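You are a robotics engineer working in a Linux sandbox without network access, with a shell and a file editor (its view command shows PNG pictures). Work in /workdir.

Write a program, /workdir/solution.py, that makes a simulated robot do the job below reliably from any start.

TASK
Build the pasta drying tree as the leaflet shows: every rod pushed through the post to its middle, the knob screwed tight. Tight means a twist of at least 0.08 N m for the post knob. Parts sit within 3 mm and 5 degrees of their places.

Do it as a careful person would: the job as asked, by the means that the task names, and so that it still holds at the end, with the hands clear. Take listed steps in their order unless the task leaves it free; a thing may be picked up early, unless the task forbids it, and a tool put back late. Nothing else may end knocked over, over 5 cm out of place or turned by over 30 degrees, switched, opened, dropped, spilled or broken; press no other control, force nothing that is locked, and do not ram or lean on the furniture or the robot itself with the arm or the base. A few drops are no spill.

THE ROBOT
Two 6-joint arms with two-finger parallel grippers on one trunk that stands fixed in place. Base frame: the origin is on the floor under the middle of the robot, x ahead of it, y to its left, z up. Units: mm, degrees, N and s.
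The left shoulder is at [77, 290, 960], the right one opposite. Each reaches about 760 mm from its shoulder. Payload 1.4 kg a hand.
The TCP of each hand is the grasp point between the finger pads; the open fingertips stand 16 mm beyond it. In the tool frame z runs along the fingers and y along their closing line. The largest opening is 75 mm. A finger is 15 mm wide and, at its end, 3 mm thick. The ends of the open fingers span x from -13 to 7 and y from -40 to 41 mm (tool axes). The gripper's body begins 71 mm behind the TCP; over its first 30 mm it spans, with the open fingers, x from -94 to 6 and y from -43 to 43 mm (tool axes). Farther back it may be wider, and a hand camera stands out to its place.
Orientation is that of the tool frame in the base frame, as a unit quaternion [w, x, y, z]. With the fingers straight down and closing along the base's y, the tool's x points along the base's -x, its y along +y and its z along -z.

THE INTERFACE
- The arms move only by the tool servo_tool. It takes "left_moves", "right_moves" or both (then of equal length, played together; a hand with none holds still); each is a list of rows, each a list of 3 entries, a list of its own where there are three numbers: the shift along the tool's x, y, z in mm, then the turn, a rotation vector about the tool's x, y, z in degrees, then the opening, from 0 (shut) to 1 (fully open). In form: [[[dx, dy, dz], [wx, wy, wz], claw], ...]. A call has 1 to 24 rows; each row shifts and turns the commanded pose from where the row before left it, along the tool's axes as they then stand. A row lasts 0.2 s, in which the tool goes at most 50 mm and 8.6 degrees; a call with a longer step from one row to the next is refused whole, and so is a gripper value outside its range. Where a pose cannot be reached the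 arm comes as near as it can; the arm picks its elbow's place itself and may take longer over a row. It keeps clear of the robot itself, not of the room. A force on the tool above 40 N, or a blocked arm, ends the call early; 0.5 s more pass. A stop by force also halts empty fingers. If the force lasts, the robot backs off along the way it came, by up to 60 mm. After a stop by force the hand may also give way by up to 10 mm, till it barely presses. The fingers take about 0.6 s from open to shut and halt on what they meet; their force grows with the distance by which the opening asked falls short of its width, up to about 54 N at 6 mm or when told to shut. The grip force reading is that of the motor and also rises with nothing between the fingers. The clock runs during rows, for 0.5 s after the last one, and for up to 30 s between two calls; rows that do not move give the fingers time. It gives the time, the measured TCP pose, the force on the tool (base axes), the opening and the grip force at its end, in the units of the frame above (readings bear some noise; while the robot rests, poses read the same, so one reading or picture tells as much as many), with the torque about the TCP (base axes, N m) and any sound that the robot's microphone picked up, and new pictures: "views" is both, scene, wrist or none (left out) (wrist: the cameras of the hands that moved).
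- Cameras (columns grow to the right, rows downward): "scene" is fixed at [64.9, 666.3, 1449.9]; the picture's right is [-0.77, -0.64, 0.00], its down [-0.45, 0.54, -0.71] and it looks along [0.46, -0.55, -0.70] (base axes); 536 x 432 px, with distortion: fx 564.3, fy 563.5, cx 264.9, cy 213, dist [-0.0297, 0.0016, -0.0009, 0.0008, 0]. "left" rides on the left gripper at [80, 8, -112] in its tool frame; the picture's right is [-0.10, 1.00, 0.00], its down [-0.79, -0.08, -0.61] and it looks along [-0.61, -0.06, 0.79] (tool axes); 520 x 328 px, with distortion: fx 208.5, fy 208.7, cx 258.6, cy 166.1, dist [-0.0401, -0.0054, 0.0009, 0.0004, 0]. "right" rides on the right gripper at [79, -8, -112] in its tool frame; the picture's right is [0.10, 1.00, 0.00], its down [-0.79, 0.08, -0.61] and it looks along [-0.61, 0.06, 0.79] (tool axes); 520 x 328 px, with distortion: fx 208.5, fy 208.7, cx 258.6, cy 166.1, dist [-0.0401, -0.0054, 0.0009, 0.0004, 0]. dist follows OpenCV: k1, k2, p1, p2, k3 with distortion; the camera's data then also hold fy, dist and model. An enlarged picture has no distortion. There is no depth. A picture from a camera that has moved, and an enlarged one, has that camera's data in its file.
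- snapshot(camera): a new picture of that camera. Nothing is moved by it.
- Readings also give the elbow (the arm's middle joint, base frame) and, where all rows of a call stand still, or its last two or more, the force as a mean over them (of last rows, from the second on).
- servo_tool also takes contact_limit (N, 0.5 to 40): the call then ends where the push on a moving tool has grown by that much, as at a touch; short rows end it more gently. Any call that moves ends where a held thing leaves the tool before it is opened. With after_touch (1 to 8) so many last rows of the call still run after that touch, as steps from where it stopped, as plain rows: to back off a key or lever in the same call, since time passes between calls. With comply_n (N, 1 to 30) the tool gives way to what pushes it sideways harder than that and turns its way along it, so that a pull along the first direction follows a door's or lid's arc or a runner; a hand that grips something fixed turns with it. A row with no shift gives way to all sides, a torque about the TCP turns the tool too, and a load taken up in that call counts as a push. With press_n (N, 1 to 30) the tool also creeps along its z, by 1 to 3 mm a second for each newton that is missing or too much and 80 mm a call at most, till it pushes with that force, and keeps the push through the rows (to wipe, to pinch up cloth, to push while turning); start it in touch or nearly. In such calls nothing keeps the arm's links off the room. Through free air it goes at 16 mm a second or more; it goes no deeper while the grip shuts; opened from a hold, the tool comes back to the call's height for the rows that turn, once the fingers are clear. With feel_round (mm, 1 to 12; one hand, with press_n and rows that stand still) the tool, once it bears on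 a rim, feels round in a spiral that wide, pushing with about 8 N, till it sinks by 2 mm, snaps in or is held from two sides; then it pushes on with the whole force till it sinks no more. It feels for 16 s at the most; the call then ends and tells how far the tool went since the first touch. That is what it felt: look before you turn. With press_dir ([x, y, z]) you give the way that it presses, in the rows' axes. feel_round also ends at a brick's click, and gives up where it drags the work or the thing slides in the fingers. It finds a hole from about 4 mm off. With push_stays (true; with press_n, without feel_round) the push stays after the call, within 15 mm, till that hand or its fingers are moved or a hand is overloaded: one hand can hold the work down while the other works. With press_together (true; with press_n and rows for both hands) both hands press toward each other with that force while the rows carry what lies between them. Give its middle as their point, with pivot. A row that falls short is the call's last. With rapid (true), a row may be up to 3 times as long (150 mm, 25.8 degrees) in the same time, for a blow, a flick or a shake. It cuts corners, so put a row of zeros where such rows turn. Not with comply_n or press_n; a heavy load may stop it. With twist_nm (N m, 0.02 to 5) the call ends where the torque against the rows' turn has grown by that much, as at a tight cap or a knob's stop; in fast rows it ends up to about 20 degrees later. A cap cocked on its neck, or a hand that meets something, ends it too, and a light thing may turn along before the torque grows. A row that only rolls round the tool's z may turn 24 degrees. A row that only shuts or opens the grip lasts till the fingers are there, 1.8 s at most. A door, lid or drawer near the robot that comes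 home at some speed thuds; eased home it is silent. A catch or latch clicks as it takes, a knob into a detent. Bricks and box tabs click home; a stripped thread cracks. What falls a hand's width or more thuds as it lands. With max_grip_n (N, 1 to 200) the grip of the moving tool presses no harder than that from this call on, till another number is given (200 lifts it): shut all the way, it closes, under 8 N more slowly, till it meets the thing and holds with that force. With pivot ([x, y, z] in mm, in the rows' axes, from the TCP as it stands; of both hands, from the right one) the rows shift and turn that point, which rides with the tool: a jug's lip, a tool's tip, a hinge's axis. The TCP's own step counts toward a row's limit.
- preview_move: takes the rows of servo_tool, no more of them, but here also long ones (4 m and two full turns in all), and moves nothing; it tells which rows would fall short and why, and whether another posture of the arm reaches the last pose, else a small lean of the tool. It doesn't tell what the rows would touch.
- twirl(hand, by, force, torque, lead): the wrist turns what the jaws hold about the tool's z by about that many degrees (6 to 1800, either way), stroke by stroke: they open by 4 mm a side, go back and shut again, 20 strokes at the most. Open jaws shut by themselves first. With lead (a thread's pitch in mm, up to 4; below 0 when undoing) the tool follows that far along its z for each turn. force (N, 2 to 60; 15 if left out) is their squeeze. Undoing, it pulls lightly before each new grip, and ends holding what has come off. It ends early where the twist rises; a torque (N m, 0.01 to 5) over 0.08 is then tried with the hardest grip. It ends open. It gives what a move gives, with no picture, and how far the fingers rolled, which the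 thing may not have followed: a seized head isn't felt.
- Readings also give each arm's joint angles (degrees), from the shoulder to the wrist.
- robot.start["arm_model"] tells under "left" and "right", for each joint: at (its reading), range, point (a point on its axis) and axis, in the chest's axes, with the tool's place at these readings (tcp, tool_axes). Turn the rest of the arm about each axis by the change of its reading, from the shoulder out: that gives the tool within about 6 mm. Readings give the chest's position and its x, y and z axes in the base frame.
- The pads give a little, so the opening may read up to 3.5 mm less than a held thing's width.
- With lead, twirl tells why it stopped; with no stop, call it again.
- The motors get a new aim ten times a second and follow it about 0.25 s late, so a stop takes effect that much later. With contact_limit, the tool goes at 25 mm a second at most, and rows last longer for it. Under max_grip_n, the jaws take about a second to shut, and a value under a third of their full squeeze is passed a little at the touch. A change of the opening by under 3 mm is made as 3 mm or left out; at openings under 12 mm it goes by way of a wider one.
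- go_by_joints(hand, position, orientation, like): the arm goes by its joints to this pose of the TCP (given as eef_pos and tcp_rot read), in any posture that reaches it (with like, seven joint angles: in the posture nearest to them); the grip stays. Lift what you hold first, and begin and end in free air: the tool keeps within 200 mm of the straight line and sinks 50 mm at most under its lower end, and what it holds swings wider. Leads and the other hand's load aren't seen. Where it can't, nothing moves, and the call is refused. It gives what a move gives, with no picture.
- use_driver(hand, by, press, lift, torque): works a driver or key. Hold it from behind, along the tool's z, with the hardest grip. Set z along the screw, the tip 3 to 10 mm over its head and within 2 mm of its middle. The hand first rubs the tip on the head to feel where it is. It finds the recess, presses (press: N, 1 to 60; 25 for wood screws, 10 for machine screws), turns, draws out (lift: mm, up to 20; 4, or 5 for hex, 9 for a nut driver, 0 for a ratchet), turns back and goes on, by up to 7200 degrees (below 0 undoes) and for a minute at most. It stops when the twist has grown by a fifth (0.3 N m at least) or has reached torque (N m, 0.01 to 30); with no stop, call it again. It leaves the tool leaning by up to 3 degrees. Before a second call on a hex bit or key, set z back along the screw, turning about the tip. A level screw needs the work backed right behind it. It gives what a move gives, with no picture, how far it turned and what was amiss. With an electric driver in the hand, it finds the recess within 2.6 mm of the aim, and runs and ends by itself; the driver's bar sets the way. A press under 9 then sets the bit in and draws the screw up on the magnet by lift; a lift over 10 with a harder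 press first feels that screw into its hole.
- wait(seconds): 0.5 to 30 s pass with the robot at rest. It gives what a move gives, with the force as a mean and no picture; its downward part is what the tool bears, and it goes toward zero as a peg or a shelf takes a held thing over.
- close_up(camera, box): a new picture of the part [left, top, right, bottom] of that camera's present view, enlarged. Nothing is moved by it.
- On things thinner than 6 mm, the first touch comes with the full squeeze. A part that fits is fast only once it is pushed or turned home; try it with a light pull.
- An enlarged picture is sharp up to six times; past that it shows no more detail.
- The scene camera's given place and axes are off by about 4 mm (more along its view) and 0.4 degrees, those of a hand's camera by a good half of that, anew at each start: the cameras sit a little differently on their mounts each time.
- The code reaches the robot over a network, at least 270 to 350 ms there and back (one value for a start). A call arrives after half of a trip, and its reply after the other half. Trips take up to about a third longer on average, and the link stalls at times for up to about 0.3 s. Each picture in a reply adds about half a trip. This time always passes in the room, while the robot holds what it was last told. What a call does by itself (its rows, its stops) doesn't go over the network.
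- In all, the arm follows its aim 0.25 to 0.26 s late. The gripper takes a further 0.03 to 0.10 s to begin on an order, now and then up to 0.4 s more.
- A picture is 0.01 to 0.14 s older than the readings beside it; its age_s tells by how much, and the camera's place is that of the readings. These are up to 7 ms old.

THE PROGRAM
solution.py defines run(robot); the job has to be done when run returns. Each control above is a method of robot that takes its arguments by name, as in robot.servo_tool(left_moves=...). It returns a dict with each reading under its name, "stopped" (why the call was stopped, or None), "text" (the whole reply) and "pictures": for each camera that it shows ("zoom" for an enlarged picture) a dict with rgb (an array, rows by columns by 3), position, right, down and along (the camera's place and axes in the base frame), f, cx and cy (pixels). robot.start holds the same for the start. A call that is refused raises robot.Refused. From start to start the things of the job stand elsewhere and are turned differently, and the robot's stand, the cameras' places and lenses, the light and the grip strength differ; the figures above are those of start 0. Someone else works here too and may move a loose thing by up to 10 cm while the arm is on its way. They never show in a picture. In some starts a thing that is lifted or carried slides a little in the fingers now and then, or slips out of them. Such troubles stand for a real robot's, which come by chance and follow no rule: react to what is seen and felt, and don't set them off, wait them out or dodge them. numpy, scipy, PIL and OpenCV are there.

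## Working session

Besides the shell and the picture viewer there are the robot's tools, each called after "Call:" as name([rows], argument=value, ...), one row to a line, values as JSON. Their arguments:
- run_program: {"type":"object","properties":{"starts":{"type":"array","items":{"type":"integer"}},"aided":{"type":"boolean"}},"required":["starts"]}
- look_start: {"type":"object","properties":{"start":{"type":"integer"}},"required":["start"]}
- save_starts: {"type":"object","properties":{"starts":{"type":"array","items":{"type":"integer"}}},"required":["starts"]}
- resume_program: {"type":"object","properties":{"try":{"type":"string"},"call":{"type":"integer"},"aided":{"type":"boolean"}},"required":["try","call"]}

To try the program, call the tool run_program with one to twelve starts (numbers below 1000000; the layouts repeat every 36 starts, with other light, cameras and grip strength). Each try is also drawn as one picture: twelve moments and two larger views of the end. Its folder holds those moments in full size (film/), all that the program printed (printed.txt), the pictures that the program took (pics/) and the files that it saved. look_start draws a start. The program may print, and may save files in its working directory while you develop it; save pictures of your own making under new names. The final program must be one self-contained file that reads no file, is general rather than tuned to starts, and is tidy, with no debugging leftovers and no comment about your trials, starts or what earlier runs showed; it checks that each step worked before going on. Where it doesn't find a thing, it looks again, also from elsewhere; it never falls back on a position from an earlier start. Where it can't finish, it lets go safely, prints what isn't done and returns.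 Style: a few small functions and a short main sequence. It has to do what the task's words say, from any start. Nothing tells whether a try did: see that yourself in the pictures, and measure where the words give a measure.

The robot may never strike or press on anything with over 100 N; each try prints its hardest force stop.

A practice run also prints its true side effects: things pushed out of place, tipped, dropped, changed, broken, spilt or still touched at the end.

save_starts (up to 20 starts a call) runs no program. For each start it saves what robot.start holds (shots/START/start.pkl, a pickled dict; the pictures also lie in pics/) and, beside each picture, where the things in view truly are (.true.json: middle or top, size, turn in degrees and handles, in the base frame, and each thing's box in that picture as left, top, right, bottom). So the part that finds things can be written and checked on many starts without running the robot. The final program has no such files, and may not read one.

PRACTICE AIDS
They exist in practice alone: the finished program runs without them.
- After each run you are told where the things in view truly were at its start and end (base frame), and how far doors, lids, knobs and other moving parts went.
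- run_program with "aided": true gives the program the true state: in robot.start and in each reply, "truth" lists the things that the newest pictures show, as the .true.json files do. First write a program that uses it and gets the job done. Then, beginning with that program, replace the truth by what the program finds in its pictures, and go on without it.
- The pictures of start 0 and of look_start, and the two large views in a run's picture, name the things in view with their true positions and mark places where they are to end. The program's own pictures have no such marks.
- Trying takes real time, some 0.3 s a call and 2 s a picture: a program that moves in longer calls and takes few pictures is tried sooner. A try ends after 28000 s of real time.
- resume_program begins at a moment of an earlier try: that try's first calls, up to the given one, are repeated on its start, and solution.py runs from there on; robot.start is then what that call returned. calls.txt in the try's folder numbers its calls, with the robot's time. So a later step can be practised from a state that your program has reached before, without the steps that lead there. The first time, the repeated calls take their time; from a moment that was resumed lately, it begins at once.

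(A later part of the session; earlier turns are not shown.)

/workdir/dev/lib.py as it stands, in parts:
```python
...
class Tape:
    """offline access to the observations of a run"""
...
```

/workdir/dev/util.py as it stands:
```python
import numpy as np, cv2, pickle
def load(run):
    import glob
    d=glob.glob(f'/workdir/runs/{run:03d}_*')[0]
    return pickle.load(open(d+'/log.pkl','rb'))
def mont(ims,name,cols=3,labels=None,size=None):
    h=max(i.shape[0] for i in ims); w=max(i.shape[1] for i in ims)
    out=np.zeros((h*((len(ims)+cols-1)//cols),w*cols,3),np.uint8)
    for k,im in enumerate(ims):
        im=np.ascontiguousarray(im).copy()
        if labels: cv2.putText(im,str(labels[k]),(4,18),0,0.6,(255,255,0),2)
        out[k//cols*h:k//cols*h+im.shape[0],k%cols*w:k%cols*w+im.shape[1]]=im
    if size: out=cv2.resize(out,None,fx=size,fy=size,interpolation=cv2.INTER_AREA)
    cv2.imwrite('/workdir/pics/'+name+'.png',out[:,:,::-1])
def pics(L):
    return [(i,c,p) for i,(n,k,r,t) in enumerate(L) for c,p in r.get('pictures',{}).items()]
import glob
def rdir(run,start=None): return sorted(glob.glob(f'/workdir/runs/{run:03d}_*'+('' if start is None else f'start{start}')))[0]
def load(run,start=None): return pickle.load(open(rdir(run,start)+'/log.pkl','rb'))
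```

```bash
cd /workdir; sed -n 1,290p src/m7_steps.py
```

```text
# ---------------------------------------------------------------- the feet and the post

CROSS_GRASPS = FOOT["grasps"][:4]       # those from which the hand's camera sees the notch
POST_GRASPS = POST["grasps"][:90]       # those from which it sees the tenon


def choose_site(cell):
    """Picks the place for the lower foot to which the feet and the post are easiest to bring."""
    def way_to(part, grasps, place):
        return prospect(cell, part, uses_of(cell, part, grasps, goals_over(cell, part, place)))

    def ease(site):
        with supposing(cross, None):
            merits = [way_to(lower, lower.grasps, site)]
        with supposing(lower, site):
            merits.append(way_to(cross, CROSS_GRASPS, site @ turn(Z, 90)))
            with supposing(cross, site @ turn(Z, 90)):
                merit = way_to(post, post_grasps, lifted(site, 12))
        ease.last = merit, merits #dev
        return merit + np.minimum(merits, 15).sum() / 3 - abs(site[1, 3]) / 25

    lower, cross, post, (x, y) = cell.lower, cell.cross, cell.post, cell.board[:2, 3]
    sites = [shift(np.clip(400, x - 70, x - 5), np.clip(left, y - 30, y + 140), BOARD_Z + 12) @ turn(Z, yaw)
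             for left, yaw in grid((0, 45), range(-84, 90, 12))]
    with supposing(cell.knob, None):
        with supposing(lower, None), supposing(cross, None):
            post_grasps = pickable(cell, post, POST_GRASPS, cell.arms)
        cell.site = max(sites, key=ease)
        log('site', untwist(cell.site), ease(cell.site), np.round(ease.last[0]), np.round(ease.last[1])) #dev


def lay_lower_foot(cell):
    lower, site = cell.lower, cell.site
    if gap(carried(cell.knob.pose, cell.knob.balls), round_the_tree(cell)) < 8:
        set_aside(cell, cell.knob, round_the_tree(cell))
    if gap(carried(cell.cross.pose, cell.cross.balls), carried(site, lower.balls)) < 16:
        set_aside(cell, cell.cross, carried(site, lower.balls))
    for _ in range(3):
        astray = [untwist(inv(pose) @ lower.pose) * [1, 1, 1, 1, 1, 2] for pose in alike(cell, lower, site)]
        if not lower.on and norm(astray, axis=1).min() < 18:
            return
        put_down(cell, lower, fetch(cell, lower, lower.grasps, goals_over(cell, lower, site))[0])
    raise Trouble("the lower foot does not stay in its place")


def mount_cross_foot(cell):
    lay_lower_foot(cell)
    cell.feet.put(slot_in(cell, cell.cross, CROSS_GRASPS, cell.lower, turn(Z, 90), -12, 24, play=12))
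    cell.parts[:2] = [cell.feet]


def stand_post(cell):
    cell.post.put(slot_in(cell, cell.post, POST_GRASPS, cell.feet, shift(0, 0, 12) @ turn(Z, 90), -TENON, TENON))
    cell.feet.put(cell.feet.pose, cell.post)


# ---------------------------------------------------------------- turning the tree

PITCH = 42      # of a hand at the top of the post


def on_axis(cell, height, azimuth):
    return hand_pose(apply(cell.post.pose, [0, 0, height]), azimuth, PITCH)


def see_tree(cell, views, *more, turns=()):
    """Measures the post together with its top rods, which show how it is turned."""
    post, rods = cell.post, sorted((rod for rod in cell.rods if rod.on is cell.post), key=lambda rod: rod.lies[2, 3])
    before = post.pose
    observe(cell, views, post, *rods[-2:], *more, guesses=[{post: before @ turn(Z, a)} for a in turns])
    return wrap(heading(post.pose[:3, 0]) - heading(before[:3, 0]))


def reach_top(cell, height, sweeps, opening):
    """Puts open fingers round the top of the tree; gives the arm, its azimuth and how far it can swing from there."""
    def merit(arm, azimuth, sweep):
        poses = [backed(on_axis(cell, height, azimuth + a), d) for a, d in grid((0, sweep, sweep / 2), (0, CLEAR))]
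        return cell.merit(arm, poses, cell.things(cell.post, cell.knob), opening)

    options = [(merit(*option), *option) for option in itertools.product(cell.arms, range(-100, 101, 5), sweeps)]
    worth, arm, azimuth, sweep = max(options, key=lambda option: (min(option[0], 6), abs(option[3]), option[0]))
    log('reach_top', arm.name, azimuth, sweep, round(worth, 1)) #dev
    if worth < 0:
        raise Trouble("the top of the post is out of reach")
    cell.park(arm.partner)
    arm.opening = opening
    cell.travel(arm, backed(on_axis(cell, height, azimuth), CLEAR))
    see_tree(cell, [arm.look()])
    arm.glide(on_axis(cell, height, azimuth), step=6)
    arm.settle(on_axis(cell, height, azimuth), 1.5)
    return arm, azimuth, sweep


def turn_tree(cell, angle):
    post = cell.post
    while abs(angle) > 1:
        arm, azimuth, sweep = reach_top(cell, POST_TOP - 9, [angle, angle / 2, angle / 3], post.opening)
        arm.set_fingers(0, max_grip_n=30)
        arm.glide(on_axis(cell, POST_TOP - 9, azimuth + sweep), step=12)
        post.lies, angle = post.lies @ turn(Z, sweep), angle - sweep
        arm.set_fingers(post.opening)
        arm.glide(backed(arm.tool, CLEAR))
        see_tree(cell, [arm.look()], turns=-np.sign(sweep) * np.array([6, 12]))


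# ---------------------------------------------------------------- the rods

LEAN = 3        # how far the post gives way in its socket
THREADED = 36   # how deep a rod goes before it is gripped anew


def leaned(pose, way, angle):
    """The post tipped over the rim of its shoulder and, past its play there, over the ends of the feet."""
    rim, toe = (frame(pose[:3, 3], way, Z) @ shift(*edge) for edge in ((POST_R, 0, 0), (90, 0, -24)))
    return toe @ turn(Y, max(0, angle - LEAN)) @ inv(toe) @ rim @ turn(Y, min(angle, LEAN)) @ inv(rim) @ pose


def yielding(post, upright, way):
    """Guesses at where the post is when it is pushed that way."""
    poses = [leaned(upright, way, angle) for angle in np.arange(0, 11, LEAN / 2)]
    return [{post: pose} for pose in poses + [shift(slid * way) @ poses[2] for slid in (9, 18, 27)]]


@contextlib.contextmanager
def pushing(post):
    """Lets the post count as free to tip for a while; gives its upright pose."""
    upright, post.pushed = post.pose, True
    try:
        yield upright
    finally:
        post.lies, post.pushed = frame([*post.pose[:2, 3], upright[2, 3]], post.pose[:3, 0], Z), False


def set_upright(arm, post, upright):
    """Takes the post back by the rod that the hand holds."""
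    tipped, post.lies = post.lies, upright
    arm.glide(upright @ inv(tipped) @ arm.wanted, step=2)


def rod_goals(bore):
    first = THREADED - POST_R - ROD_END
    return [[bore @ turn(X, end) @ shift(0, 0, z) @ turn(Z, roll) for z in (first, first - 65, first - 130)]
            for end, roll in grid((0, 180), (-70, -60, -50, -40, 40, 50, 60, 70))]


def choose_rod(cell, hole):
    """A rod, and the turn of the tree, that suit this hole."""
    post, standing = cell.post, cell.post.lies
    rods = [arm.holds for arm in cell.arms if arm.holds in cell.rods]
    loose = sorted((rod for rod in cell.rods if rod.on is None), key=lambda rod: (
        not pickable(cell, rod, rod.grasps, cell.arms), norm((rod.pose - standing)[:2, 3])))
    rods = rods or [rod for side in (1, -1) for rod in [r for r in loose if side * (r.pose - standing)[1, 3] > 0][:2]]
    options = []
    for angle in [0] if rods[0].on else sorted(range(-84, 91, 6), key=abs):
        post.lies = standing @ turn(Z, angle)
        uses = uses_of(cell, rods[0], rods[0].grasps, rod_goals(post.pose @ hole))
        options += [(prospect(cell, rod, uses) - 5 * (angle != 0) - abs(angle) / 12, angle, rod) for rod in rods]
    post.lies = standing
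    log('choose', [(round(o[0]), o[1]) for o in options if o[0] > -20]) #dev
    return max(options, key=lambda option: option[0])[1:]


def watch_hole(cell, arm, grasp, threaded):
    """Takes the other hand's camera to where it sees a threaded rod beside the post."""
    way, sight = level(threaded[:3, 2]), (threaded @ grasp)[:3, 2]
    beyond = level(sight - (sight @ way) * way)
    watch(cell, arm, [backed(threaded, z) @ grasp for z in (0, 65, 130)], ROD["opening"],
          apply(threaded, [0, 0, ROD_END - THREADED - 8]), [.8 * Z + .6 * beyond + k * way for k in (-.2, .3)],
          carried(threaded, chain([0, 0, -200], [0, 0, 285], 12)))


def thread_rod(cell, hole):
    """Brings a rod so far into the hole that it stays there."""
    post = cell.post
    angle, rod = choose_rod(cell, hole)
    if angle:
        turn_tree(cell, angle)
    goal = fetch(cell, rod, rod.grasps, rod_goals(post.pose @ hole))
    joint = Joint(cell, rod, shift(0, 0, ROD_END), post, goal, THREADED)
    arm, way = joint.arm, level(goal[0][:3, 2])
    dip = turn(joint.mouth[:3, :3].T @ np.cross(Z, way), LEAN)
    cell.travel(arm, backed(joint.tool_at(-22, dip), CLEAR))
    arm.glide(backed(joint.tool_at(30, dip), CLEAR))
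    watch_hole(cell, arm, inv(rod.lies), goal[0])
    joint.see()
    arm.way_out = joint.tool_at(-22, dip)
    arm.glide(backed(joint.tool_at(-22, dip), CLEAR), arm.way_out)
    joint.line_up(3, .8, dip)
    with pushing(post) as upright:
        arm.glide(shift(way * (8 - joint.error[2])) @ arm.wanted, step=2)
        joint.see(yielding(post, upright, way)[:4])
        for least, depth in ((1.2, 12), (5, THREADED), (5, THREADED)):
            if least < joint.error[2] < depth - 6:
                post.lies = leaned(upright, way, LEAN)
                with contextlib.suppress(Trouble):
                    arm.glide(joint.tool_at(depth), step=2)
                    joint.see(yielding(post, upright, way))
        if joint.error[2] < 15:
            raise Trouble("the rod does not go into its hole")
        rod.last_hold = arm, inv(rod.lies)
        with contextlib.suppress(Trouble):
            set_upright(arm, post, upright)
    joint.let_go()
    return rod


class Slide:
    """A rod in its hole, the hand that moves it, and the other hand's camera beside them."""

    def __init__(self, cell, rod, hole):
        self.cell, self.rod, self.post = cell, rod, cell.post
        self.arm, self.first_grasp = rod.last_hold
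        self.grasp = shift(0, 0, -130) @ self.first_grasp
        self.bore = frame(hole[:3, 3], rod.lies[:3, 0], hole[:3, 2] * (hole[:3, 2] @ rod.lies[:3, 2]))

    @property
    def offset(self):
        return (inv(self.post.pose @ self.bore) @ self.rod.pose)[2, 3]

    def come_back(self):
        threaded = self.post.pose @ self.bore @ shift(0, 0, THREADED - POST_R - ROD_END)
        self.arm.opening = self.rod.opening
        self.cell.park(self.arm.partner)
        self.cell.travel(self.arm, backed(self.rod.pose @ self.grasp, CLEAR))
        watch_hole(self.cell, self.arm, self.first_grasp, threaded)

    def see(self, guesses=()):
        eye, middle = self.arm.partner, (self.post.pose @ self.bore)[:3, 3]
        views = [self.arm.look(), eye.look(), eye.look(round_about(middle, 50))]
        doubt = observe(self.cell, views, self.post, self.rod, guesses=guesses)[2]
        log('   offset', round(self.offset, 1), '+- %.2f' % doubt, 'lean', round(np.degrees(self.post.pose[:3, 2] @ level(self.rod.pose[:3, 2])), 1), true_offset(self.rod, self.post)) #dev
        return doubt

    def stroke(self, upright, held, length):
        """Moves the hand along the rod and tips it as the post gives way; tells whether the rod slid freely."""
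        arm, post, height = self.arm, self.post, self.bore[2, 3]
        way = np.sign(length) * level(self.rod.pose[:3, 2])
        lean = min(LEAN, np.degrees((post.pose - upright)[:3, 2] @ way))
        give = min(abs(length), np.radians(LEAN - lean) * height)
        given = leaned(upright, way, lean + np.degrees(give / height))
        tool = given @ self.bore @ shift(0, 0, self.offset) @ held
        tool = shift(way * (give - (tool - arm.wanted)[:3, 3] @ way)) @ tool
        along = np.sign(length) * (given @ self.bore)[:3, 2]
        post.lies = given
        arm.glide(tool, shift(along * (abs(length) - give)) @ tool, step=4)
        self.see(yielding(post, upright, way))
        return ((post.pose - leaned(upright, way, LEAN)) @ self.bore)[:3, 3] @ way < 7

    def push(self):
        """Grips the rod lightly, brings it toward its middle and lets go; sets the tree back if it was taken along."""
        arm, rod, post = self.arm, self.rod, self.post
        arm.glide(rod.pose @ self.grasp, step=10)
        self.see()
        arm.settle(rod.pose @ self.grasp, 1)
        arm.set_fingers(0, max_grip_n=6)
        held, sign = inv(rod.pose) @ arm.wanted, -np.sign(self.offset)
        rod.put(rod.pose, arm)
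        with pushing(post) as upright:
            try:
                for _ in range(14):
                    left = -sign * self.offset
                    if left > 1 and not self.stroke(upright, held, sign * min(40, max(.7 * left, left - 10))):
                        log('   bound') #dev
                        return set_upright(arm, post, upright)
            finally:
                rod.put(post.pose @ self.bore @ shift(0, 0, self.offset), post)
                arm.set_fingers(rod.opening)

    def centre(self):
        for k in range(8):
            doubt = self.see([{self.rod: self.rod.lies @ shift(0, 0, d)} for d in range(-56, 57, 8) if d])
            if abs(self.offset) + doubt < 1.6 + .1 * k:
                return self.arm.glide(backed(self.arm.tool, CLEAR))
            self.push()
        raise Trouble("the rod is not at its middle")


def fit_rod(cell, hole):
    threaded = [rod for rod in cell.rods if rod.on is cell.post and abs((rod.lies - hole)[2, 3]) < 10]
    slide = Slide(cell, threaded[0] if threaded else thread_rod(cell, hole), hole)
    if threaded:
        slide.come_back()
    slide.centre()


def stray(rod):
    """How far a rod in the post lies off its middle."""
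    return rod.lies[:2, 3] @ rod.lies[:2, 2]
```

```bash
cd /workdir; sed -n 291,541p src/m7_steps.py
```

```text
def measure_rods(cell):
    post, views = cell.post, []
    for eye in cell.arms:
        watch(cell, eye.partner, [], 0, apply(post.pose, [0, 0, 200]), [(-.7, .7 * eye.side, .4)], NOTHING)
        views += [eye.look()] + [eye.look(round_about(apply(post.pose, [0, 0, z]), 45)) for z in (160, 240)]
    see_tree(cell, views)
    for rod in cell.rods:
        guesses = [{rod: rod.lies @ shift(0, 0, d)} for d in (-24, -16, -8, 8, 16, 24)]
        doubt = observe(cell, views, post, rod, guesses=guesses)[2]
        log('   rod at', round(rod.lies[2, 3]), 'stray', round(stray(rod), 1), '+- %.2f' % doubt, true_offset(rod, post)) #dev


def end_grasp(cell, rod):
    """The best plan for taking a rod in the post by one of its ends."""
    plans, obstacles = [], cell.things(rod)
    for end, pitch, roll, spin in grid((1, -1), range(0, 121, 15), (0, 180), (0, -25, 25, -50, 50)):
        from_above = hand_pose(apply(rod.pose, [0, 0, 126 * end]), heading(-end * rod.pose[:3, 2]), pitch, roll)
        grasp = turn(Z, spin) @ inv(rod.pose) @ from_above
        for arm in cell.arms:
            merit = cell.merit(arm, [backed(rod.pose @ grasp, d) for d in (0, CLEAR)], obstacles, rod.opening)
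            plans.append(Plan(merit * (1 - abs(spin) / 80), arm, grasp))
    return best_of(plan for plan in plans if plan.merit > 0)


def trim_rod(cell, rod):
    """Moves a rod that has crept back to its middle; turns the tree first where no hand reaches its ends."""
    def serves(angle):
        with supposing(post, post.pose @ turn(Z, angle)):
            return end_grasp(cell, rod).merit > 3

    post, error = cell.post, stray(rod)
    turn_tree(cell, next(filter(serves, sorted(range(-80, 81, 20), key=abs)), 0))
    plan = end_grasp(cell, rod)
    if plan.merit <= 0:
        raise Trouble("the rod's ends are out of reach")
    arm = plan.arm
    log('trim', round(rod.lies[2, 3]), round(error, 1), arm.name, round(plan.merit, 1), untwist(rod.pose @ plan.grasp)) #dev
    cell.park(arm.partner)
    arm.opening = rod.opening
    cell.travel(arm, backed(rod.pose @ plan.grasp, CLEAR))
    for distance in (24, 0):
        observe(cell, [arm.look()], post, rod)
        arm.glide(backed(rod.pose @ plan.grasp, distance), step=6)
    arm.settle(rod.pose @ plan.grasp, 1)
    arm.set_fingers(0, max_grip_n=6)
    move, start = shift((np.sign(error) / 2 - error) * rod.pose[:3, 2]), arm.tool
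    arm.glide(move @ arm.wanted, step=1)
    arm.settle(move @ start, .7)
    log('   moved', (arm.tool - start)[:3, 3] @ rod.pose[:3, :3]) #dev
    rod.lies = backed(rod.lies, stray(rod))
    arm.set_fingers(rod.opening)
    arm.glide(backed(arm.tool, CLEAR))


def true_rods(cell, limit):
    """Sees to it that no rod is more than so far off its middle."""
    for _ in range(4):
        measure_rods(cell)
        crept = [rod for rod in cell.rods if abs(stray(rod)) > limit]
        if not crept:
            return
        for rod in crept:
            trim_rod(cell, rod)
    raise Trouble("the rods do not stay at their middles")


# ---------------------------------------------------------------- the knob

STUD = 12       # how far it stands out of the post


def set_knob(cell):
    knob, post = cell.knob, cell.post
    top = shift(apply(post.pose, [0, 0, POST_TOP]))
    goals = [[top @ shift(0, 0, z) @ turn(Z, azimuth + a) for z, a in ((0, 0), (STUD + 24, 0), (5, -40))]
             for azimuth in range(-60, 91, 10)]
    goal = fetch(cell, knob, knob.grasps[:1], goals)
    goal[0] = post.pose @ shift(0, 0, POST_TOP) @ turn(Z, heading((inv(post.pose) @ goal[0])[:3, 0]))
    joint = Joint(cell, knob, turn(X, 180), post, goal, STUD)
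    arm = joint.arm
    cell.travel(arm, joint.tool_at(-22))
    joint.station_eye([level((turn(Z, a) @ arm.tool)[:3, 2]) for a in (70, -70)])
    joint.see()
    joint.line_up(2, .7)
    for drop in (8 - joint.error[2], 4, 4):
        if joint.error[2] < 4.5:
            arm.glide(lifted(arm.wanted, -drop), step=2)
            joint.see()
    if joint.error[2] < 3:
        raise Trouble("the knob missed the stud")
    arm.press = knob.lies[:3, 3], -1.5 * Z
    with contextlib.suppress(Trouble):
        arm.glide(joint.tool_at(joint.error[2] + 1, turn(Z, 40)), step=20)
    arm.press = None
    joint.let_go()
    arm.glide(backed(arm.tool, CLEAR))


class Swing:
    """A hand that swings to and fro round the knob. Looks keep it on the axis, for rocking the post shifts the rods."""

    def __init__(self, cell):
        self.cell, self.knob, height = cell, cell.knob, cell.knob.lies[2, 3] + 24
        self.arm, azimuth, self.sweep = reach_top(cell, height, (-75, -60, -45, -30), self.knob.opening)
        self.ends = [self.arm.ik(on_axis(cell, height, azimuth + a)) for a in (0, self.sweep)]
        self.errors = [np.inf, np.inf]

    def go(self, share, press=0):
        self.arm.press = np.zeros(3), -press * Z
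        self.arm.glide(between(*map(self.arm.fk, self.ends), share), step=24)
        self.arm.press = None

    def mend(self, end):
        """Corrects the end at which the open hand stands; tells how far the tree has turned."""
        arm, knob = self.arm, self.knob
        views = [arm.look(), arm.look(round_about(knob.pose[:3, 3], 45))]
        angle = see_tree(self.cell, views, knob, turns=range(end * self.sweep, 0, 15))
        error = apply(knob.pose, [0, 0, 24 - .5 * end]) - arm.tool[:3, 3]
        self.errors[end] = norm(error)
        self.ends[end] = arm.ik(shift(error * (1 if norm(error) > 2.5 else .5)) @ arm.fk(self.ends[end]))
        log('   knob', end, round(knob.lies[2, 3] - POST_TOP, 2), 'error', error, 'tree turned', round(angle, 1)) #dev
        return angle

    def grip(self):
        """Swings with open fingers until both ends are true, then grips the knob."""
        for k in range(8):
            self.arm.confirm()
            self.go(0)
            self.mend(0)
            if max(self.errors) < 2 + .3 * k:
                return self.arm.set_fingers(0, max_grip_n=25)
            self.go(1)
            self.mend(1)
        raise Trouble("the hand does not stay on the knob")


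def tighten_knob(cell):
    """Turns the knob until it is down and drags the whole tree round, even while the hand bears down on it."""
    knob, swing, press, down = cell.knob, Swing(cell), 0, False
    arm = swing.arm
    for _ in range(int(360 * (knob.lies[2, 3] - POST_TOP + 2.5) / -swing.sweep)):
        swing.grip()
        for share in np.linspace(0, 1, swing.sweep // -15 + 1)[1:] if down else [1]:
            swing.go(share, press)
            if down and see_tree(cell, [arm.look()], turns=(-8, -16)) < -7:
                log('   dragged', press) #dev
                if press:
                    arm.set_fingers(knob.opening)
                    return arm.glide(backed(arm.tool, CLEAR))
                press = 5
        arm.set_fingers(knob.width + 13)
        down |= swing.mend(1) < -7 or knob.lies[2, 3] < POST_TOP + 1.8
    raise Trouble("the knob does not get tight")


def fit_knob(cell):
    if cell.knob.on is not cell.post:
        set_knob(cell)
    tighten_knob(cell)
    if cell.knob.lies[2, 3] > POST_TOP + 2.5:
        raise Trouble("the knob is stuck above the post")


# ---------------------------------------------------------------- the job

STEPS = [("find the parts", survey), ("choose the site", choose_site), ("lay the lower foot", lay_lower_foot),
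         ("mount the cross foot", mount_cross_foot), ("stand the post", stand_post),
         *[(f"fit rod {k + 1}", functools.partial(fit_rod, hole=hole)) for k, hole in enumerate(HOLES)],
         ("check the rods", functools.partial(true_rods, limit=1.5)), ("screw the knob tight", fit_knob),
         ("check the rods again", functools.partial(true_rods, limit=2.4))]


def back_off(cell, arm):
    """Takes a hand out of where it may touch something, and notes if it has lost its load."""
    arm.press = None
    if arm.holds and not gripping(arm):
        arm.holds.put(None)
    if arm.holds:
        if arm.way_out is not None:
            arm.glide(arm.way_out, step=4)
        return
    if arm.opening == 0:
        arm.set_fingers(min(FULL_OPEN, arm.width + 19))
    if cell.clearance(arm, arm.q, cell.things())[0] < 15:
        arm.glide(backed(arm.tool, CLEAR), step=8)


def find_tree(cell, views):
    """Finds the tree anew by its feet."""
    feet, post = cell.feet, cell.post
    before, stands = feet.pose, inv(feet.lies)
    find(cell, [feet], views)
    angle = wrap(heading(feet.pose[:3, 0]) - heading(before[:3, 0]), 90)
    standing = shift((feet.pose - before)[:3, 3] * [1, 1, 0]) @ before @ turn(Z, angle)
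    post.put(standing @ stands)
    feet.put(standing, post)


def recover(cell, trouble):
    """Takes both hands out of harm's way, and looks for whatever has gone astray."""
    for arm in cell.arms:
        with contextlib.suppress(Trouble, cell.robot.Refused):
            back_off(cell, arm)
    if cell.site is None:
        return
    views = [arm.look() for arm in cell.arms]
    if isinstance(trouble, Missing):
        part = trouble.part
        if cell.feet.on is part:
            find_tree(cell, views)
        elif part.on is None:
            part.put(None)
        elif part.misses > 1 and isinstance(part.on, Part):
            find(cell, [part], views)
    find(cell, [part for part in cell.parts if part.lies is None], views)


def attempt(cell, step):
    """Tries a step several times, and tells whether it worked."""
    trouble = None
    for _ in range(8):
        try:
            if trouble:
                recover(cell, trouble)
            step(cell)
            return True
        except (Trouble, cell.robot.Refused) as error:
            trouble = error
            print(trouble)
            log('TROUBLE', trouble, where()) #dev
    return False


def withdraw(cell):
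    """Lays down whatever is still held and takes the hands clear."""
    for arm in cell.arms:
        with contextlib.suppress(Trouble, cell.robot.Refused):
            if arm.holds:
                set_aside(cell, arm.holds, NOTHING)
            cell.park(arm)


def run(robot):
    cell = Cell(robot)
    steps = list(STEPS)
    while steps and attempt(cell, steps[0][1]):
        steps.pop(0)
    withdraw(cell)
    print("Not done: " + ", ".join(name for name, _ in steps) if steps else "The tree is built.")
```

```bash
cd /workdir; cat dev/lg.sh; cat dev/lib.py | head -120; cat dev/see.py
```

```text
#!/bin/bash
# lg.sh RUN START [from-call [to-call]]
f=$(ls -d /workdir/runs/$(printf %03d $1)_*start$2)/log.txt
grep -v -e 'joints allow' -e '^  ' -e '^$' -e '^<run' -e sightings $f | awk -v a=${3:-0} -v b=${4:-99999} '{n=substr($1,2)+0; if (n>=a && n<=b) print}' | sed -e 's/  */ /g' -e 's/\[ /[/g' -e 's/ \]/]/g' -e 's/-0\. /0 /g' -e 's/\. / /g' -e 's/\.\]/]/g' -e 's/-0\]/0]/g' | cut -c1-260
import glob,pickle,json,os,sys; sys.path.insert(0,'/workdir/dev')
from util import *
for f in sorted(glob.glob('/workdir/src/m*.py'))+['/workdir/dev/draw.py','/workdir/dev/harness.py']: exec(compile(open(f).read(),f,'exec'))
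def log(*a): print('[%d]'%SPY.n,*a)
def record(*a): pass
def start_truth(s):
    T={}
    for c in ['scene','left','right']:
        for t in json.load(open(f'/workdir/shots/{s}/pics/000_{c}.true.json'))['things']: T[(t['name'],tuple(t['centre']))]=t
    return list(T.values())
def true_board(s):
    T=start_truth(s); b=[t for t in T if t['name']=='dowel board'][0]
    ys=np.array([t['centre'][:2] for t in T if t['name']=='drying rod']); return shift(*b['centre'][:2],752)@turn(Z,-np.degrees(np.polyfit(ys[:,1],ys[:,0],1)[0]))
class Still:
    Refused=type('Refused',(Exception,),{})
    def __init__(s,start): s.start=start
def records(run,start=None):
    f=open(rdir(run,start)+'/rec.pkl','rb'); out=[]
    while True:
        try: out.append(pickle.load(f))
        except EOFError: return out
class Tape:
    """offline access to the observations of a run"""
    def __init__(s,run,start=None):
        s.dir=rdir(run,start); R=records(run,start); s.calls={r[1]:r[2:] for r in R if r[0]=='call'}
        s.obs={r[1]:r[2:] for r in R if r[0]=='observe'}
        s.files=sorted((f for f in glob.glob(s.dir+'/pics/*.png') if not os.path.basename(f).startswith('000_')),key=lambda f:int(os.path.basename(f).split('_')[0]))
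        os.makedirs('/tmp/off',exist_ok=True); os.chdir('/tmp/off')
        s.cell=Cell(Spy(Still([r for r in R if r[0]=='start'][0][1])))
    def picture(s,i):
        p=json.load(open(s.files[i][:-3]+'json')); p['rgb']=cv2.imread(s.files[i])[:,:,::-1].copy(); return p
    def at(s,n):
        state,V,parts,guesses,SPY.truth=s.obs[n]; SPY.n=n; c=s.cell; unsnap(c,copy.deepcopy(state)); views=[]
        for i,name,pose,q,zoom in V:
            a=getattr(c,name); p=s.picture(i)
            if zoom<1.01: p.update(fy=a.wide.focal[1],dist=a.wide.dist)
            v=View(p,pose,a.balance,zoom); v.arm,v.q_read,v.index=a,q,i; views.append(v)
        return c,views,[every(c)[k] for k in parts],[{every(c)[k]:T for k,T in g.items()} for g in guesses]
def snapshots(t,ck,first=0,last=10**6):
    """wide views of a Tape between two calls, posed by the calibration in a checkpoint"""
    n,_,state,_=pickle.load(open(t.dir+'/ck_%s.pkl'%ck,'rb')); c=t.cell; unsnap(c,state); views=[]; i=0; reply=None; SPY.n=n
    for k in sorted(t.calls):
        name,args,r=t.calls[k]
        if 'left_eef_pos' in r: reply=r
        if name in('snapshot','close_up'):
            if name=='snapshot' and first<=k<=last and args['camera']!='scene':
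                a=getattr(c,args['camera']); a.take_reading(reply); p=t.picture(i); p.update(fy=a.wide.focal[1],dist=a.wide.dist)
                v=View(p,a.camera_at(a.q_read),a.balance,1); v.arm,v.q_read,v.index=a,a.q_read,i; views.append(v)
            i+=1
    return c,views
import sys,glob,cv2,numpy as np
sys.path.insert(0,'/workdir/dev'); from util import mont,rdir
# see.py RUN[:START] cols size pattern...
r=sys.argv[1].split(':'); d=rdir(int(r[0]),r[1] if len(r)>1 else None); F=[f for p in sys.argv[4:] for f in sorted(glob.glob(d+'/'+p))]
mont([cv2.imread(f)[:,:,::-1] for f in F],'a',int(sys.argv[2]),[f.split('/')[-1][:-4] for f in F],float(sys.argv[3])); print(len(F))
```

```bash
cd /workdir; grep -n -i "checkpoint\|TROUBLE" runs/038_start15/log.txt | cut -c1-200 | head -30; echo; grep -n -i "checkpoint\|TROUBLE" runs/038_start10/log.txt | cut -c1-200 | tail -14; echo; grep -n -i "checkpoint\|TROUBLE" runs/038_start11/log.txt | cut -c1-200 | tail -12
```

```text
1:[0] === checkpoint 0 call 0 t 0.0 real 0 cpu 0
15:[58] === checkpoint 1 call 58 t 115.0 real 202 cpu 28
18:[58] === checkpoint 2 call 58 t 115.0 real 234 cpu 36
34:[78] TROUBLE the lower foot is not where it was lay_lower_foot:1589 fetch:1439 pick:1353 observe:2164 observe:1213
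50:[99] === checkpoint 3 call 99 t 218.5 real 284 cpu 39
58:[107] TROUBLE the cross foot is not in the hand mount_cross_foot:1595 slot_in:1530 fetch:1439 pick:1365 check_grip:1339
72:[147] TROUBLE the cross foot is not in the hand mount_cross_foot:1595 slot_in:1530 fetch:1450 set_aside:1412 pick:1362 check_grip:1339
83:[193] TROUBLE the cross foot cannot be moved mount_cross_foot:1595 slot_in:1530 fetch:1450 set_aside:1410
85:[196] TROUBLE the cross foot cannot be moved mount_cross_foot:1595 slot_in:1530 fetch:1450 set_aside:1410
87:[198] TROUBLE the cross foot cannot be moved mount_cross_foot:1595 slot_in:1530 fetch:1450 set_aside:1410
89:[200] TROUBLE the cross foot cannot be moved mount_cross_foot:1595 slot_in:1530 fetch:1450 set_aside:1410
91:[202] TROUBLE the cross foot cannot be moved mount_cross_foot:1595 slot_in:1530 fetch:1450 set_aside:1410
93:[204] TROUBLE the cross foot cannot be moved mount_cross_foot:1595 slot_in:1530 fetch:1450 set_aside:1410

259:[378] === checkpoint 7 call 378 t 664.2 real 686 cpu 98
330:[480] === checkpoint 8 call 480 t 833.0 real 823 cpu 114
407:[586] === checkpoint 9 call 586 t 980.6 real 959 cpu 134
482:[694] === checkpoint 10 call 694 t 1143.4 real 1100 cpu 154
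592:[845] === checkpoint 11 call 845 t 1346.6 real 1320 cpu 191
693:[987] === checkpoint 12 call 987 t 1541.5 real 1494 cpu 211
704:[1000] TROUBLE the rod cannot be moved fit_rod:1827 thread_rod:1725 fetch:1450 set_aside:1410
714:[1016] TROUBLE the rod cannot be moved fit_rod:1827 thread_rod:1725 fetch:1450 set_aside:1410
717:[1019] TROUBLE the rod cannot be moved fit_rod:1827 thread_rod:1725 fetch:1450 set_aside:1410
720:[1021] TROUBLE the rod cannot be moved fit_rod:1827 thread_rod:1725 fetch:1450 set_aside:1410
723:[1023] TROUBLE the rod cannot be moved fit_rod:1827 thread_rod:1725 fetch:1450 set_aside:1410
726:[1025] TROUBLE the rod cannot be moved fit_rod:1827 thread_rod:1725 fetch:1450 set_aside:1410
729:[1027] TROUBLE the rod cannot be moved fit_rod:1827 thread_rod:1725 fetch:1450 set_aside:1410
732:[1029] TROUBLE the rod cannot be moved fit_rod:1827 thread_rod:1725 fetch:1450 set_aside:1410

604:[857] TROUBLE the post is not where it was fit_rod:1827 thread_rod:1735 line_up:1497 see:1483 observe:2164 observe:1213
676:[963] === checkpoint 12 call 963 t 1574.0 real 1513 cpu 205
748:[1065] === checkpoint 13 call 1065 t 1744.1 real 1644 cpu 222
810:[1104] === checkpoint 14 call 1104 t 1825.8 real 1704 cpu 236
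818:[1115] TROUBLE the knob is not in the hand fit_knob:1995 set_knob:1914 fetch:1439 pick:1362 check_grip:1339
824:[1126] TROUBLE the knob is not where it was fit_knob:1995 set_knob:1914 fetch:1439 pick:1353 observe:2164 observe:1213
846:[1160] TROUBLE the right arm was stopped: stopped in row 3 (right hand): the held thing left the tool; the commanded pose is now the measured one fit_knob:1995 set_knob:1914 fetch:1439 pick:1358 s
852:[1172] TROUBLE the knob is not where it was fit_knob:1995 set_knob:1914 fetch:1439 pick:1355 observe:2164 observe:1213
856:[1176] TROUBLE the knob cannot be moved fit_knob:1995 set_knob:1914 fetch:1450 set_aside:1410
858:[1178] TROUBLE the knob cannot be moved fit_knob:1995 set_knob:1914 fetch:1450 set_aside:1410
860:[1180] TROUBLE the knob cannot be moved fit_knob:1995 set_knob:1914 fetch:1450 set_aside:1410
862:[1182] TROUBLE the knob cannot be moved fit_knob:1995 set_knob:1914 fetch:1450 set_aside:1410
```

```bash
cd /workdir; bash dev/lg.sh 38 15 40 200 | cut -c1-220; ls runs/038_start15/film; cat dev/harness.py | head -90
```

```text
[58] candidates lower foot [70 29 0]
[58] candidates cross foot [57 57 57 57 57 56 47 44]
[58] candidates knob [68 30 27]
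[58] search lower foot [483.6 -50.2 764.2 -0.3 0.2 -67.2] 0.7 False true [481 -51 764] y113 t0 err [3 1 0]
[58] candidates cross foot [67 48 48 46 41 38 33 29]
[58] candidates knob [68 32 30]
[58] search knob [365.2 -79.1 752.5 -2.2 -0.4 0] 0.68 False true [363 -79 771] y-138 t0 err [2 0 0]
[58] candidates cross foot [67 48 48 46 41 38 33 29]
[58] search cross foot [553.4 428.9 758 -21.5 -0.4 0.2] 0.68 True true [551 428 760] y-179 t22 err [2 1 -2]
[58] === checkpoint 1 call 58 t 115.0 real 202 cpu 28
[58] === STEP 1 choose the site
[58] site [461.4 0 764 0 0 12] 15.482222264233224 5.0 [30 19]
[58] === checkpoint 2 call 58 t 115.0 real 234 cpu 36
[58] === STEP 2 lay the lower foot
[61] obs left [1.5 1.9 0.6 -0.1 0 0] knob [1.1 -1.9 0 0 0 0] 49/52 [33]
[61] knob true [363 -79 771] y-138 t0 err [3 -2 0]
[63] obs left [0.2 -0.2 0.1 0 0 0] knob [1.8 2 0 0 0 0] 48/53 [32]
[63] knob true [363 -79 771] y-138 t0 err [5 0 0]
[65] fingers left 0 32.8
[67] obs left [0 0 0 0 0 0] knob [1.7 -0.5 -1.6 0.7 0.5 -0.1] 41/43 [29]
[67] knob true [362 -78 818] y-138 t0 err [3 -1 1]
[71] obs left [0 0 0 0 0 0] knob [0.2 0 -0.1 0 -0.1 0] 41/41 [28]
[71] knob true [526 200 816] y148 t1 err [2 3 -2]
[73] fingers left 54 53.8
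[75] obs left [-0.9 -0.2 -1.3 0 0 0] knob [0.7 1.7 0 0 0 0.1] 52/52 [36]
[75] knob true [527 200 771] y148 t0 err [2 3 0]
[75] fetch lower foot left 29.7 [45 0 9 -173.9 0 46.6]
[78] obs left [3.1 1.3 0.4 1.5 1 -0.9] lower [-0.8 -0.5 0 0 0 -1.7] 12/116 [-26, -27, -32, -33, -26, -24, -26, -33, -29, -29, -30, -30, -25, -26, -23, -27]
[78] TROUBLE the lower foot is not where it was lay_lower_foot:1589 fetch:1439 pick:1353 observe:2164 observe:1213
[81] candidates lower foot [57 56 55 51 51 46 37 35]
[81] search lower foot [563.5 1.3 756.1 5.1 2 -60.6] 0.58 False true [556 -2 764] y116 t0 err [8 3 -12]
[81] fetch lower foot left 8.1 [45 0 9 -173.9 0 46.6]
[86] obs left [5.3 1.7 10.1 -0.2 0.2 -0.2] lower [-1.6 -0.4 0 0 0 -3.1] 103/116 [68]
[86] lower true [556 -2 764] y116 t0 err [6 3 -12]
[88] obs left [0.3 0.2 0.2 0 0 0] lower [-1.7 -2.6 0 0 0 -0.4] 104/112 [69]
[88] lower true [556 -2 764] y116 t0 err [4 0 -12]
[90] fingers left 0 43.1
[92] obs left [0 0 0 0 0 0] lower [0 -0.6 0.1 -0.2 -0.2 -0.4] 84/107 [51]
[92] lower true [553 -1 809] y116 t1 err [6 2 -11]
[95] obs left [0 0 0 0 0 0] lower [0.1 -0.1 0 -0.3 -0.2 0] 88/105 [55]
[95] lower true [458 1 804] y-168 t0 err [3 -2 2]
[97] fingers left 62 62.2
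[99] obs left [0.7 0.3 1.9 -0.1 0 0] lower [-1.1 -1.9 0 0 0 -0.3] 112/118 [75]
[99] lower true [458 0 764] y-168 t0 err [3 -2 0]
[99] === checkpoint 3 call 99 t 218.5 real 284 cpu 39
[99] === STEP 3 mount the cross foot
[99] fetch cross foot left 19.5 [45 0 9 0 150 0]
[102] obs left [-2.2 -2.4 1.5 0.1 -0.1 0] cross [-2.7 2.3 0.2 0.4 0.2 1.1] 51/52 [35]
[102] cross true [551 428 760] y-179 t22 err [0 3 -2]
[104] obs left [0 0 0 0 0 0] cross [-0.5 -0.1 0.3 -0.4 0.1 0.3] 50/50 [35]
[104] cross true [551 428 760] y-179 t22 err [-1 3 -1]
[106] fingers left 0 48.4
[107] TROUBLE the cross foot is not in the hand mount_cross_foot:1595 slot_in:1530 fetch:1439 pick:1365 check_grip:1339
[108] fingers left 67.4 67.5
[112] candidates cross foot [38 27 25 23 22 22 19 18]
[112] search fails cross foot [538.6 468.4 748.9 -1.3 -0.2 2.6] 0.38
[124] candidates cross foot [32 26 22 21 18 17 17 16]
[124] search fails cross foot [531.5 444 761.5 -0.6 1.4 5.4] 0.32
[140] candidates cross foot [46 45 36 34 34 30 29 26]
[140] search cross foot [538.7 444.1 757.4 15.8 2.6 5.9] 0.47 True true [544 474 752] y-177 t180 err [-5 -30 5]
[140] fetch cross foot left -6.1 [45 0 9 0 150 0]
[143] obs left [-0.4 2.2 2.1 -0.9 0.4 0.9] cross [2.5 4.1 1.1 -0.6 0.4 -4.7] 51/112 [9, 0, 5, -14, 10, 7, 14, 6, 7, 0, 8, -15, -4, 7, 3, -10]
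[143] cross true [544 474 752] y-177 t180 err [-3 -26 6]
[145] obs left [-1.5 0.6 -1.4 -0.3 -0.6 0] cross [-20.7 7.1 3.3 -7.1 9.6 -3] 52/111 [8, 12, -2, -6, -16, 11, -14, -21, 9, 13, 18, 19, -6, -13, -22, 17]
[145] cross true [544 474 752] y-177 t180 err [-23 -19 10]
[147] fingers left 0 0.0
[147] TROUBLE the cross foot is not in the hand mount_cross_foot:1595 slot_in:1530 fetch:1450 set_aside:1412 pick:1362 check_grip:1339
[148] fingers left 19.0 19.0
[152] candidates cross foot [26 24 22 16 16 14 13 13]
[152] search fails cross foot [532.8 453.1 756.4 -1.5 -0.7 1.2] 0.26
[164] candidates cross foot [20 19 17 15 15 14 13 13]
[164] search fails cross foot [531.9 454.1 758.1 9.9 1.5 0.4] 0.21
[180] candidates cross foot [31 31 30 24 22 21 20 19]
[180] search fails cross foot [536.9 453.3 755.4 18.7 1.9 0.2] 0.32
[193] candidates cross foot [45 35 34 33 33 30 29 23]
[193] search cross foot [547.5 471.2 743.6 -21.8 0.7 5.2] 0.46 True true [544 474 752] y-177 t180 err [4 -3 -8]
[193] fetch cross foot left -51.8 [45 0 9 0 150 0]
[193] TROUBLE the cross foot cannot be moved mount_cross_foot:1595 slot_in:1530 fetch:1450 set_aside:1410
[196] fetch cross foot left -51.8 [45 0 9 0 150 0]
[196] TROUBLE the cross foot cannot be moved mount_cross_foot:1595 slot_in:1530 fetch:1450 set_aside:1410
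[198] fetch cross foot left -51.8 [45 0 9 0 150 0]
[198] TROUBLE the cross foot cannot be moved mount_cross_foot:1595 slot_in:1530 fetch:1450 set_aside:1410
[200] fetch cross foot left -51.8 [45 0 9 0 150 0]
[200] TROUBLE the cross foot cannot be moved mount_cross_foot:1595 slot_in:1530 fetch:1450 set_aside:1410
00_0s.png
01_24s.png
02_48s.png
03_70s.png
04_92s.png
05_115s.png
06_167s.png
07_210s.png
08_250s.png
09_300s.png
10_382s.png
11_425s.png


# ---------------------------------------------------------------- dev harness
import pickle, time, traceback, os
np.set_printoptions(precision=1, suppress=True, linewidth=220)
cv2.setNumThreads(1)
def log(*a): print('[%d]' % SPY.n, *a, file=open('log.txt', 'a'))
def where(): return ' '.join('%s:%d' % (f.name, f.lineno) for f in traceback.extract_tb(__import__('sys').exc_info()[2])[1:])
def record(*a): pickle.dump(a, open('rec.pkl', 'ab'))
class Spy:
    def __init__(s, robot, n=0):
        global SPY
        SPY = s; s.__dict__.update(r=robot, start=robot.start, first=robot.start, Refused=robot.Refused, n=n, last=robot.start, truth=[], pics=0, t0=time.time())
        s.note(robot.start)
    def note(s, r):
        new = r.get('truth') or []
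        if new:
            names = {t['name'] for t in new}
            s.truth = new + [t for t in s.truth if t['name'] not in names]
    def __getattr__(s, name):
        if name.startswith('__'): raise AttributeError(name)
        def f(**k):
            r = getattr(s.r, name)(**k); s.n += 1; s.note(r)
            for p in r.get('pictures', {}).values(): p['index'] = s.pics; s.pics += 1
            record('call', s.n, name, k, {a: b for a, b in r.items() if a != 'pictures'})
            if 'left_eef_pos' in r:
                s.last = r
                more = [l for l in r['text'].split('\n') if l.strip() and not l.startswith(('left_', 'right_', 'chest', 't:')) and 'joints allow' not in l]
                if more and name == 'servo_tool': log('   said', more)
            return r
        return f
NAMES = dict(post='drilled post', knob='post knob', rod='drying rod', **{'pair of feet': 'cross foot'})
def truth(part):
    T = [t for t in SPY.truth if t['name'] == NAMES.get(part.name, part.name)]
    if not T: return ''
    mid = apply(part.pose, [0, 0, dict(post=140, knob=19).get(part.name, 0)]) if part.known else np.zeros(3)
    t = min(T, key=lambda t: norm((t['centre'] - mid) * ([.05, .05, 1] if isinstance(part.on, Part) else 1)))
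    return 'true %s y%d t%d err %s' % (np.array(t['centre'], int), t['yaw'], t['tilt'], (mid - t['centre']).round(0))
def every(cell): return [cell.lower, cell.cross, cell.post, cell.knob] + cell.rods + [cell.feet]
def snap(cell):
    def ref(o): return None if o is None else o.name if isinstance(o, Arm) else every(cell).index(o)
    arms = [{k: v for k, v in a.__dict__.items() if k not in ('robot', 'wide', 'holds', 'partner')} for a in cell.arms]
    more = {k: v for k, v in cell.__dict__.items() if isinstance(v, (np.ndarray, int, float))}
    more['pushed_'] = cell.post.pushed
    more['holds'] = [p.last_hold and (p.last_hold[0].name, p.last_hold[1]) for p in every(cell)]
    return arms, [(p.lies, ref(p.on), p.askew, p in cell.parts) for p in every(cell)], more
def unsnap(cell, state):
    arms, parts, more = state
    for a, d in zip(cell.arms, arms): a.__dict__.update(d); a.holds = None
    cell.parts = [p for p, s in zip(every(cell), parts) if s[3]]
    for p, (lies, on, p.askew, _) in zip(every(cell), parts):
        p.lies, p.on = lies, None if on is None else getattr(cell, on) if isinstance(on, str) else every(cell)[on]
        if isinstance(on, str): p.on.holds = p
    for p, h in zip(every(cell), more.get('holds', [])): p.last_hold = h and (getattr(cell, h[0]), h[1])
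    cell.__dict__.update(more); cell.post.pushed = more.get('pushed_', False)
_look = Arm.look
def look(self, at=None):
    v = _look(self, at); v.index = SPY.pics - 1; return v
Arm.look = look
_observe = observe
def observe(cell, views, *parts, guesses=()):
    ix = every(cell).index
    record('observe', SPY.n, snap(cell), [(v.index, v.arm.name, v.pose, v.q_read, v.zoom) for v in views], [ix(p) for p in parts], [{ix(p): T for p, T in g.items()} for g in guesses], SPY.truth)
    out = _observe(cell, views, *parts, guesses=guesses)
    log('     ', ' | '.join(p.name[:5] + ' ' + truth(p) for p in parts if truth(p))) if SPY.truth else 0
    return out
def true_offset(rod, post):
    R = [t for t in SPY.truth if t['name'] == 'drying rod']; P = [t for t in SPY.truth if t['name'] == 'drilled post']
    if not R or not P: return ''
    r = min(R, key=lambda t: norm((t['centre'] - rod.pose[:3, 3]) * [.05, .05, 1]))
    axis = P[0]['centre'] + post.pose[:3, 2] * (rod.lies[2, 3] - 140)
    return 'true %.1f' % ((r['centre'] - axis) @ rod.pose[:3, 2])
def noted(views, fit, start, scores):
    txt = []
    for thing, pose in fit.state.items():
        pivot = freedom(thing)[0]
        txt.append('%s %s' % (thing.name[:5], untwist(inv(pivot) @ pose @ inv(start[thing]) @ pivot)))
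    log('  obs', ' '.join(txt), ' '.join('%d/%d' % fit.support(k) for k in range(len(fit.pairs))), scores[:16])
    show('obs', views, fit.things)
def show(name, views, things=(), scale=1, cols=3):
    ims = overlay(views, things, scale)
    h = max(i.shape[0] for i in ims); w = max(i.shape[1] for i in ims); cols = min(cols, len(ims))
    out = np.zeros((h * ((len(ims) + cols - 1) // cols), w * cols, 3), np.uint8)
    for k, im in enumerate(ims): out[k // cols * h:k // cols * h + im.shape[0], k % cols * w:k % cols * w + im.shape[1]] = im
    cv2.imwrite('o%04d_%s.jpg' % (SPY.n, name), out[:, :, ::-1], [1, 88])
def checkpoint(cell, name, **extra):
    pickle.dump((SPY.n, SPY.first, snap(cell), extra), open('ck_%s.pkl' % name, 'wb'))
    log('=== checkpoint', name, 'call', SPY.n, 't', SPY.last['t'], 'real', int(time.time() - SPY.t0), 'cpu', int(time.process_time()))
def restore(robot, path):
    if ' ' in path:
```

```bash
cd /workdir; python dev/see.py 38:15 3 1.0 'o0102*' 'o0104*' 'film/08*' 'film/09*' 'o0143*' 'o0145*'; python - <<'E'
exec(open('/workdir/dev/lib.py').read())
t=Tape(38,15)
for n in range(103,112):
    name,args,r=t.calls[n]
    tr=[x for x in r.get('truth',[]) if x['name']=='cross foot']
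    print(n,name,r.get('left_eef_pos'),r.get('left_width'),r.get('left_grip_force'),r.get('left_wrist_force'),[(x['centre'],x['yaw'],x['tilt']) for x in tr], [l for l in r['text'].split('\n') if 'sound' in l.lower() or 'thud' in l])
E
```

```text
6
103 servo_tool [582.5, 429.3, 788.9] 62.2 0.1 [-3.6, -1.4, 0.3] [([551.0, 428.0, 760.0], -179.0, 22)] []
104 snapshot None None None None [([551.0, 428.0, 760.0], -179.0, 22)] []
105 servo_tool [594.0, 428.9, 769.6] 62.2 0.1 [-3.0, -0.8, 0.7] [([551.0, 428.0, 760.0], -179.0, 22)] []
106 servo_tool [593.9, 429.0, 769.9] 48.4 59.9 [-1.2, 0.0, 0.0] [([550.0, 430.0, 759.0], -178.0, 22)] []
107 servo_tool [591.9, 429.9, 816.7] 48.4 59.9 [-0.7, -0.7, -3.5] [([548.0, 429.0, 806.0], -178.0, 22)] []
108 servo_tool [592.2, 429.2, 816.1] 67.5 0.0 [-0.2, -0.2, 0.4] [([544.0, 474.0, 752.0], -177.0, 180)] []
109 servo_tool [563.9, 428.8, 862.0] 67.5 0.1 [3.0, 0.5, 0.0] [([544.0, 474.0, 752.0], -177.0, 180)] []
110 servo_tool [563.8, 429.0, 862.0] 67.5 0.0 [4.1, -0.2, -1.5] [([544.0, 474.0, 752.0], -177.0, 180)] []
111 snapshot None None None None [([544.0, 474.0, 752.0], -177.0, 180)] []
```

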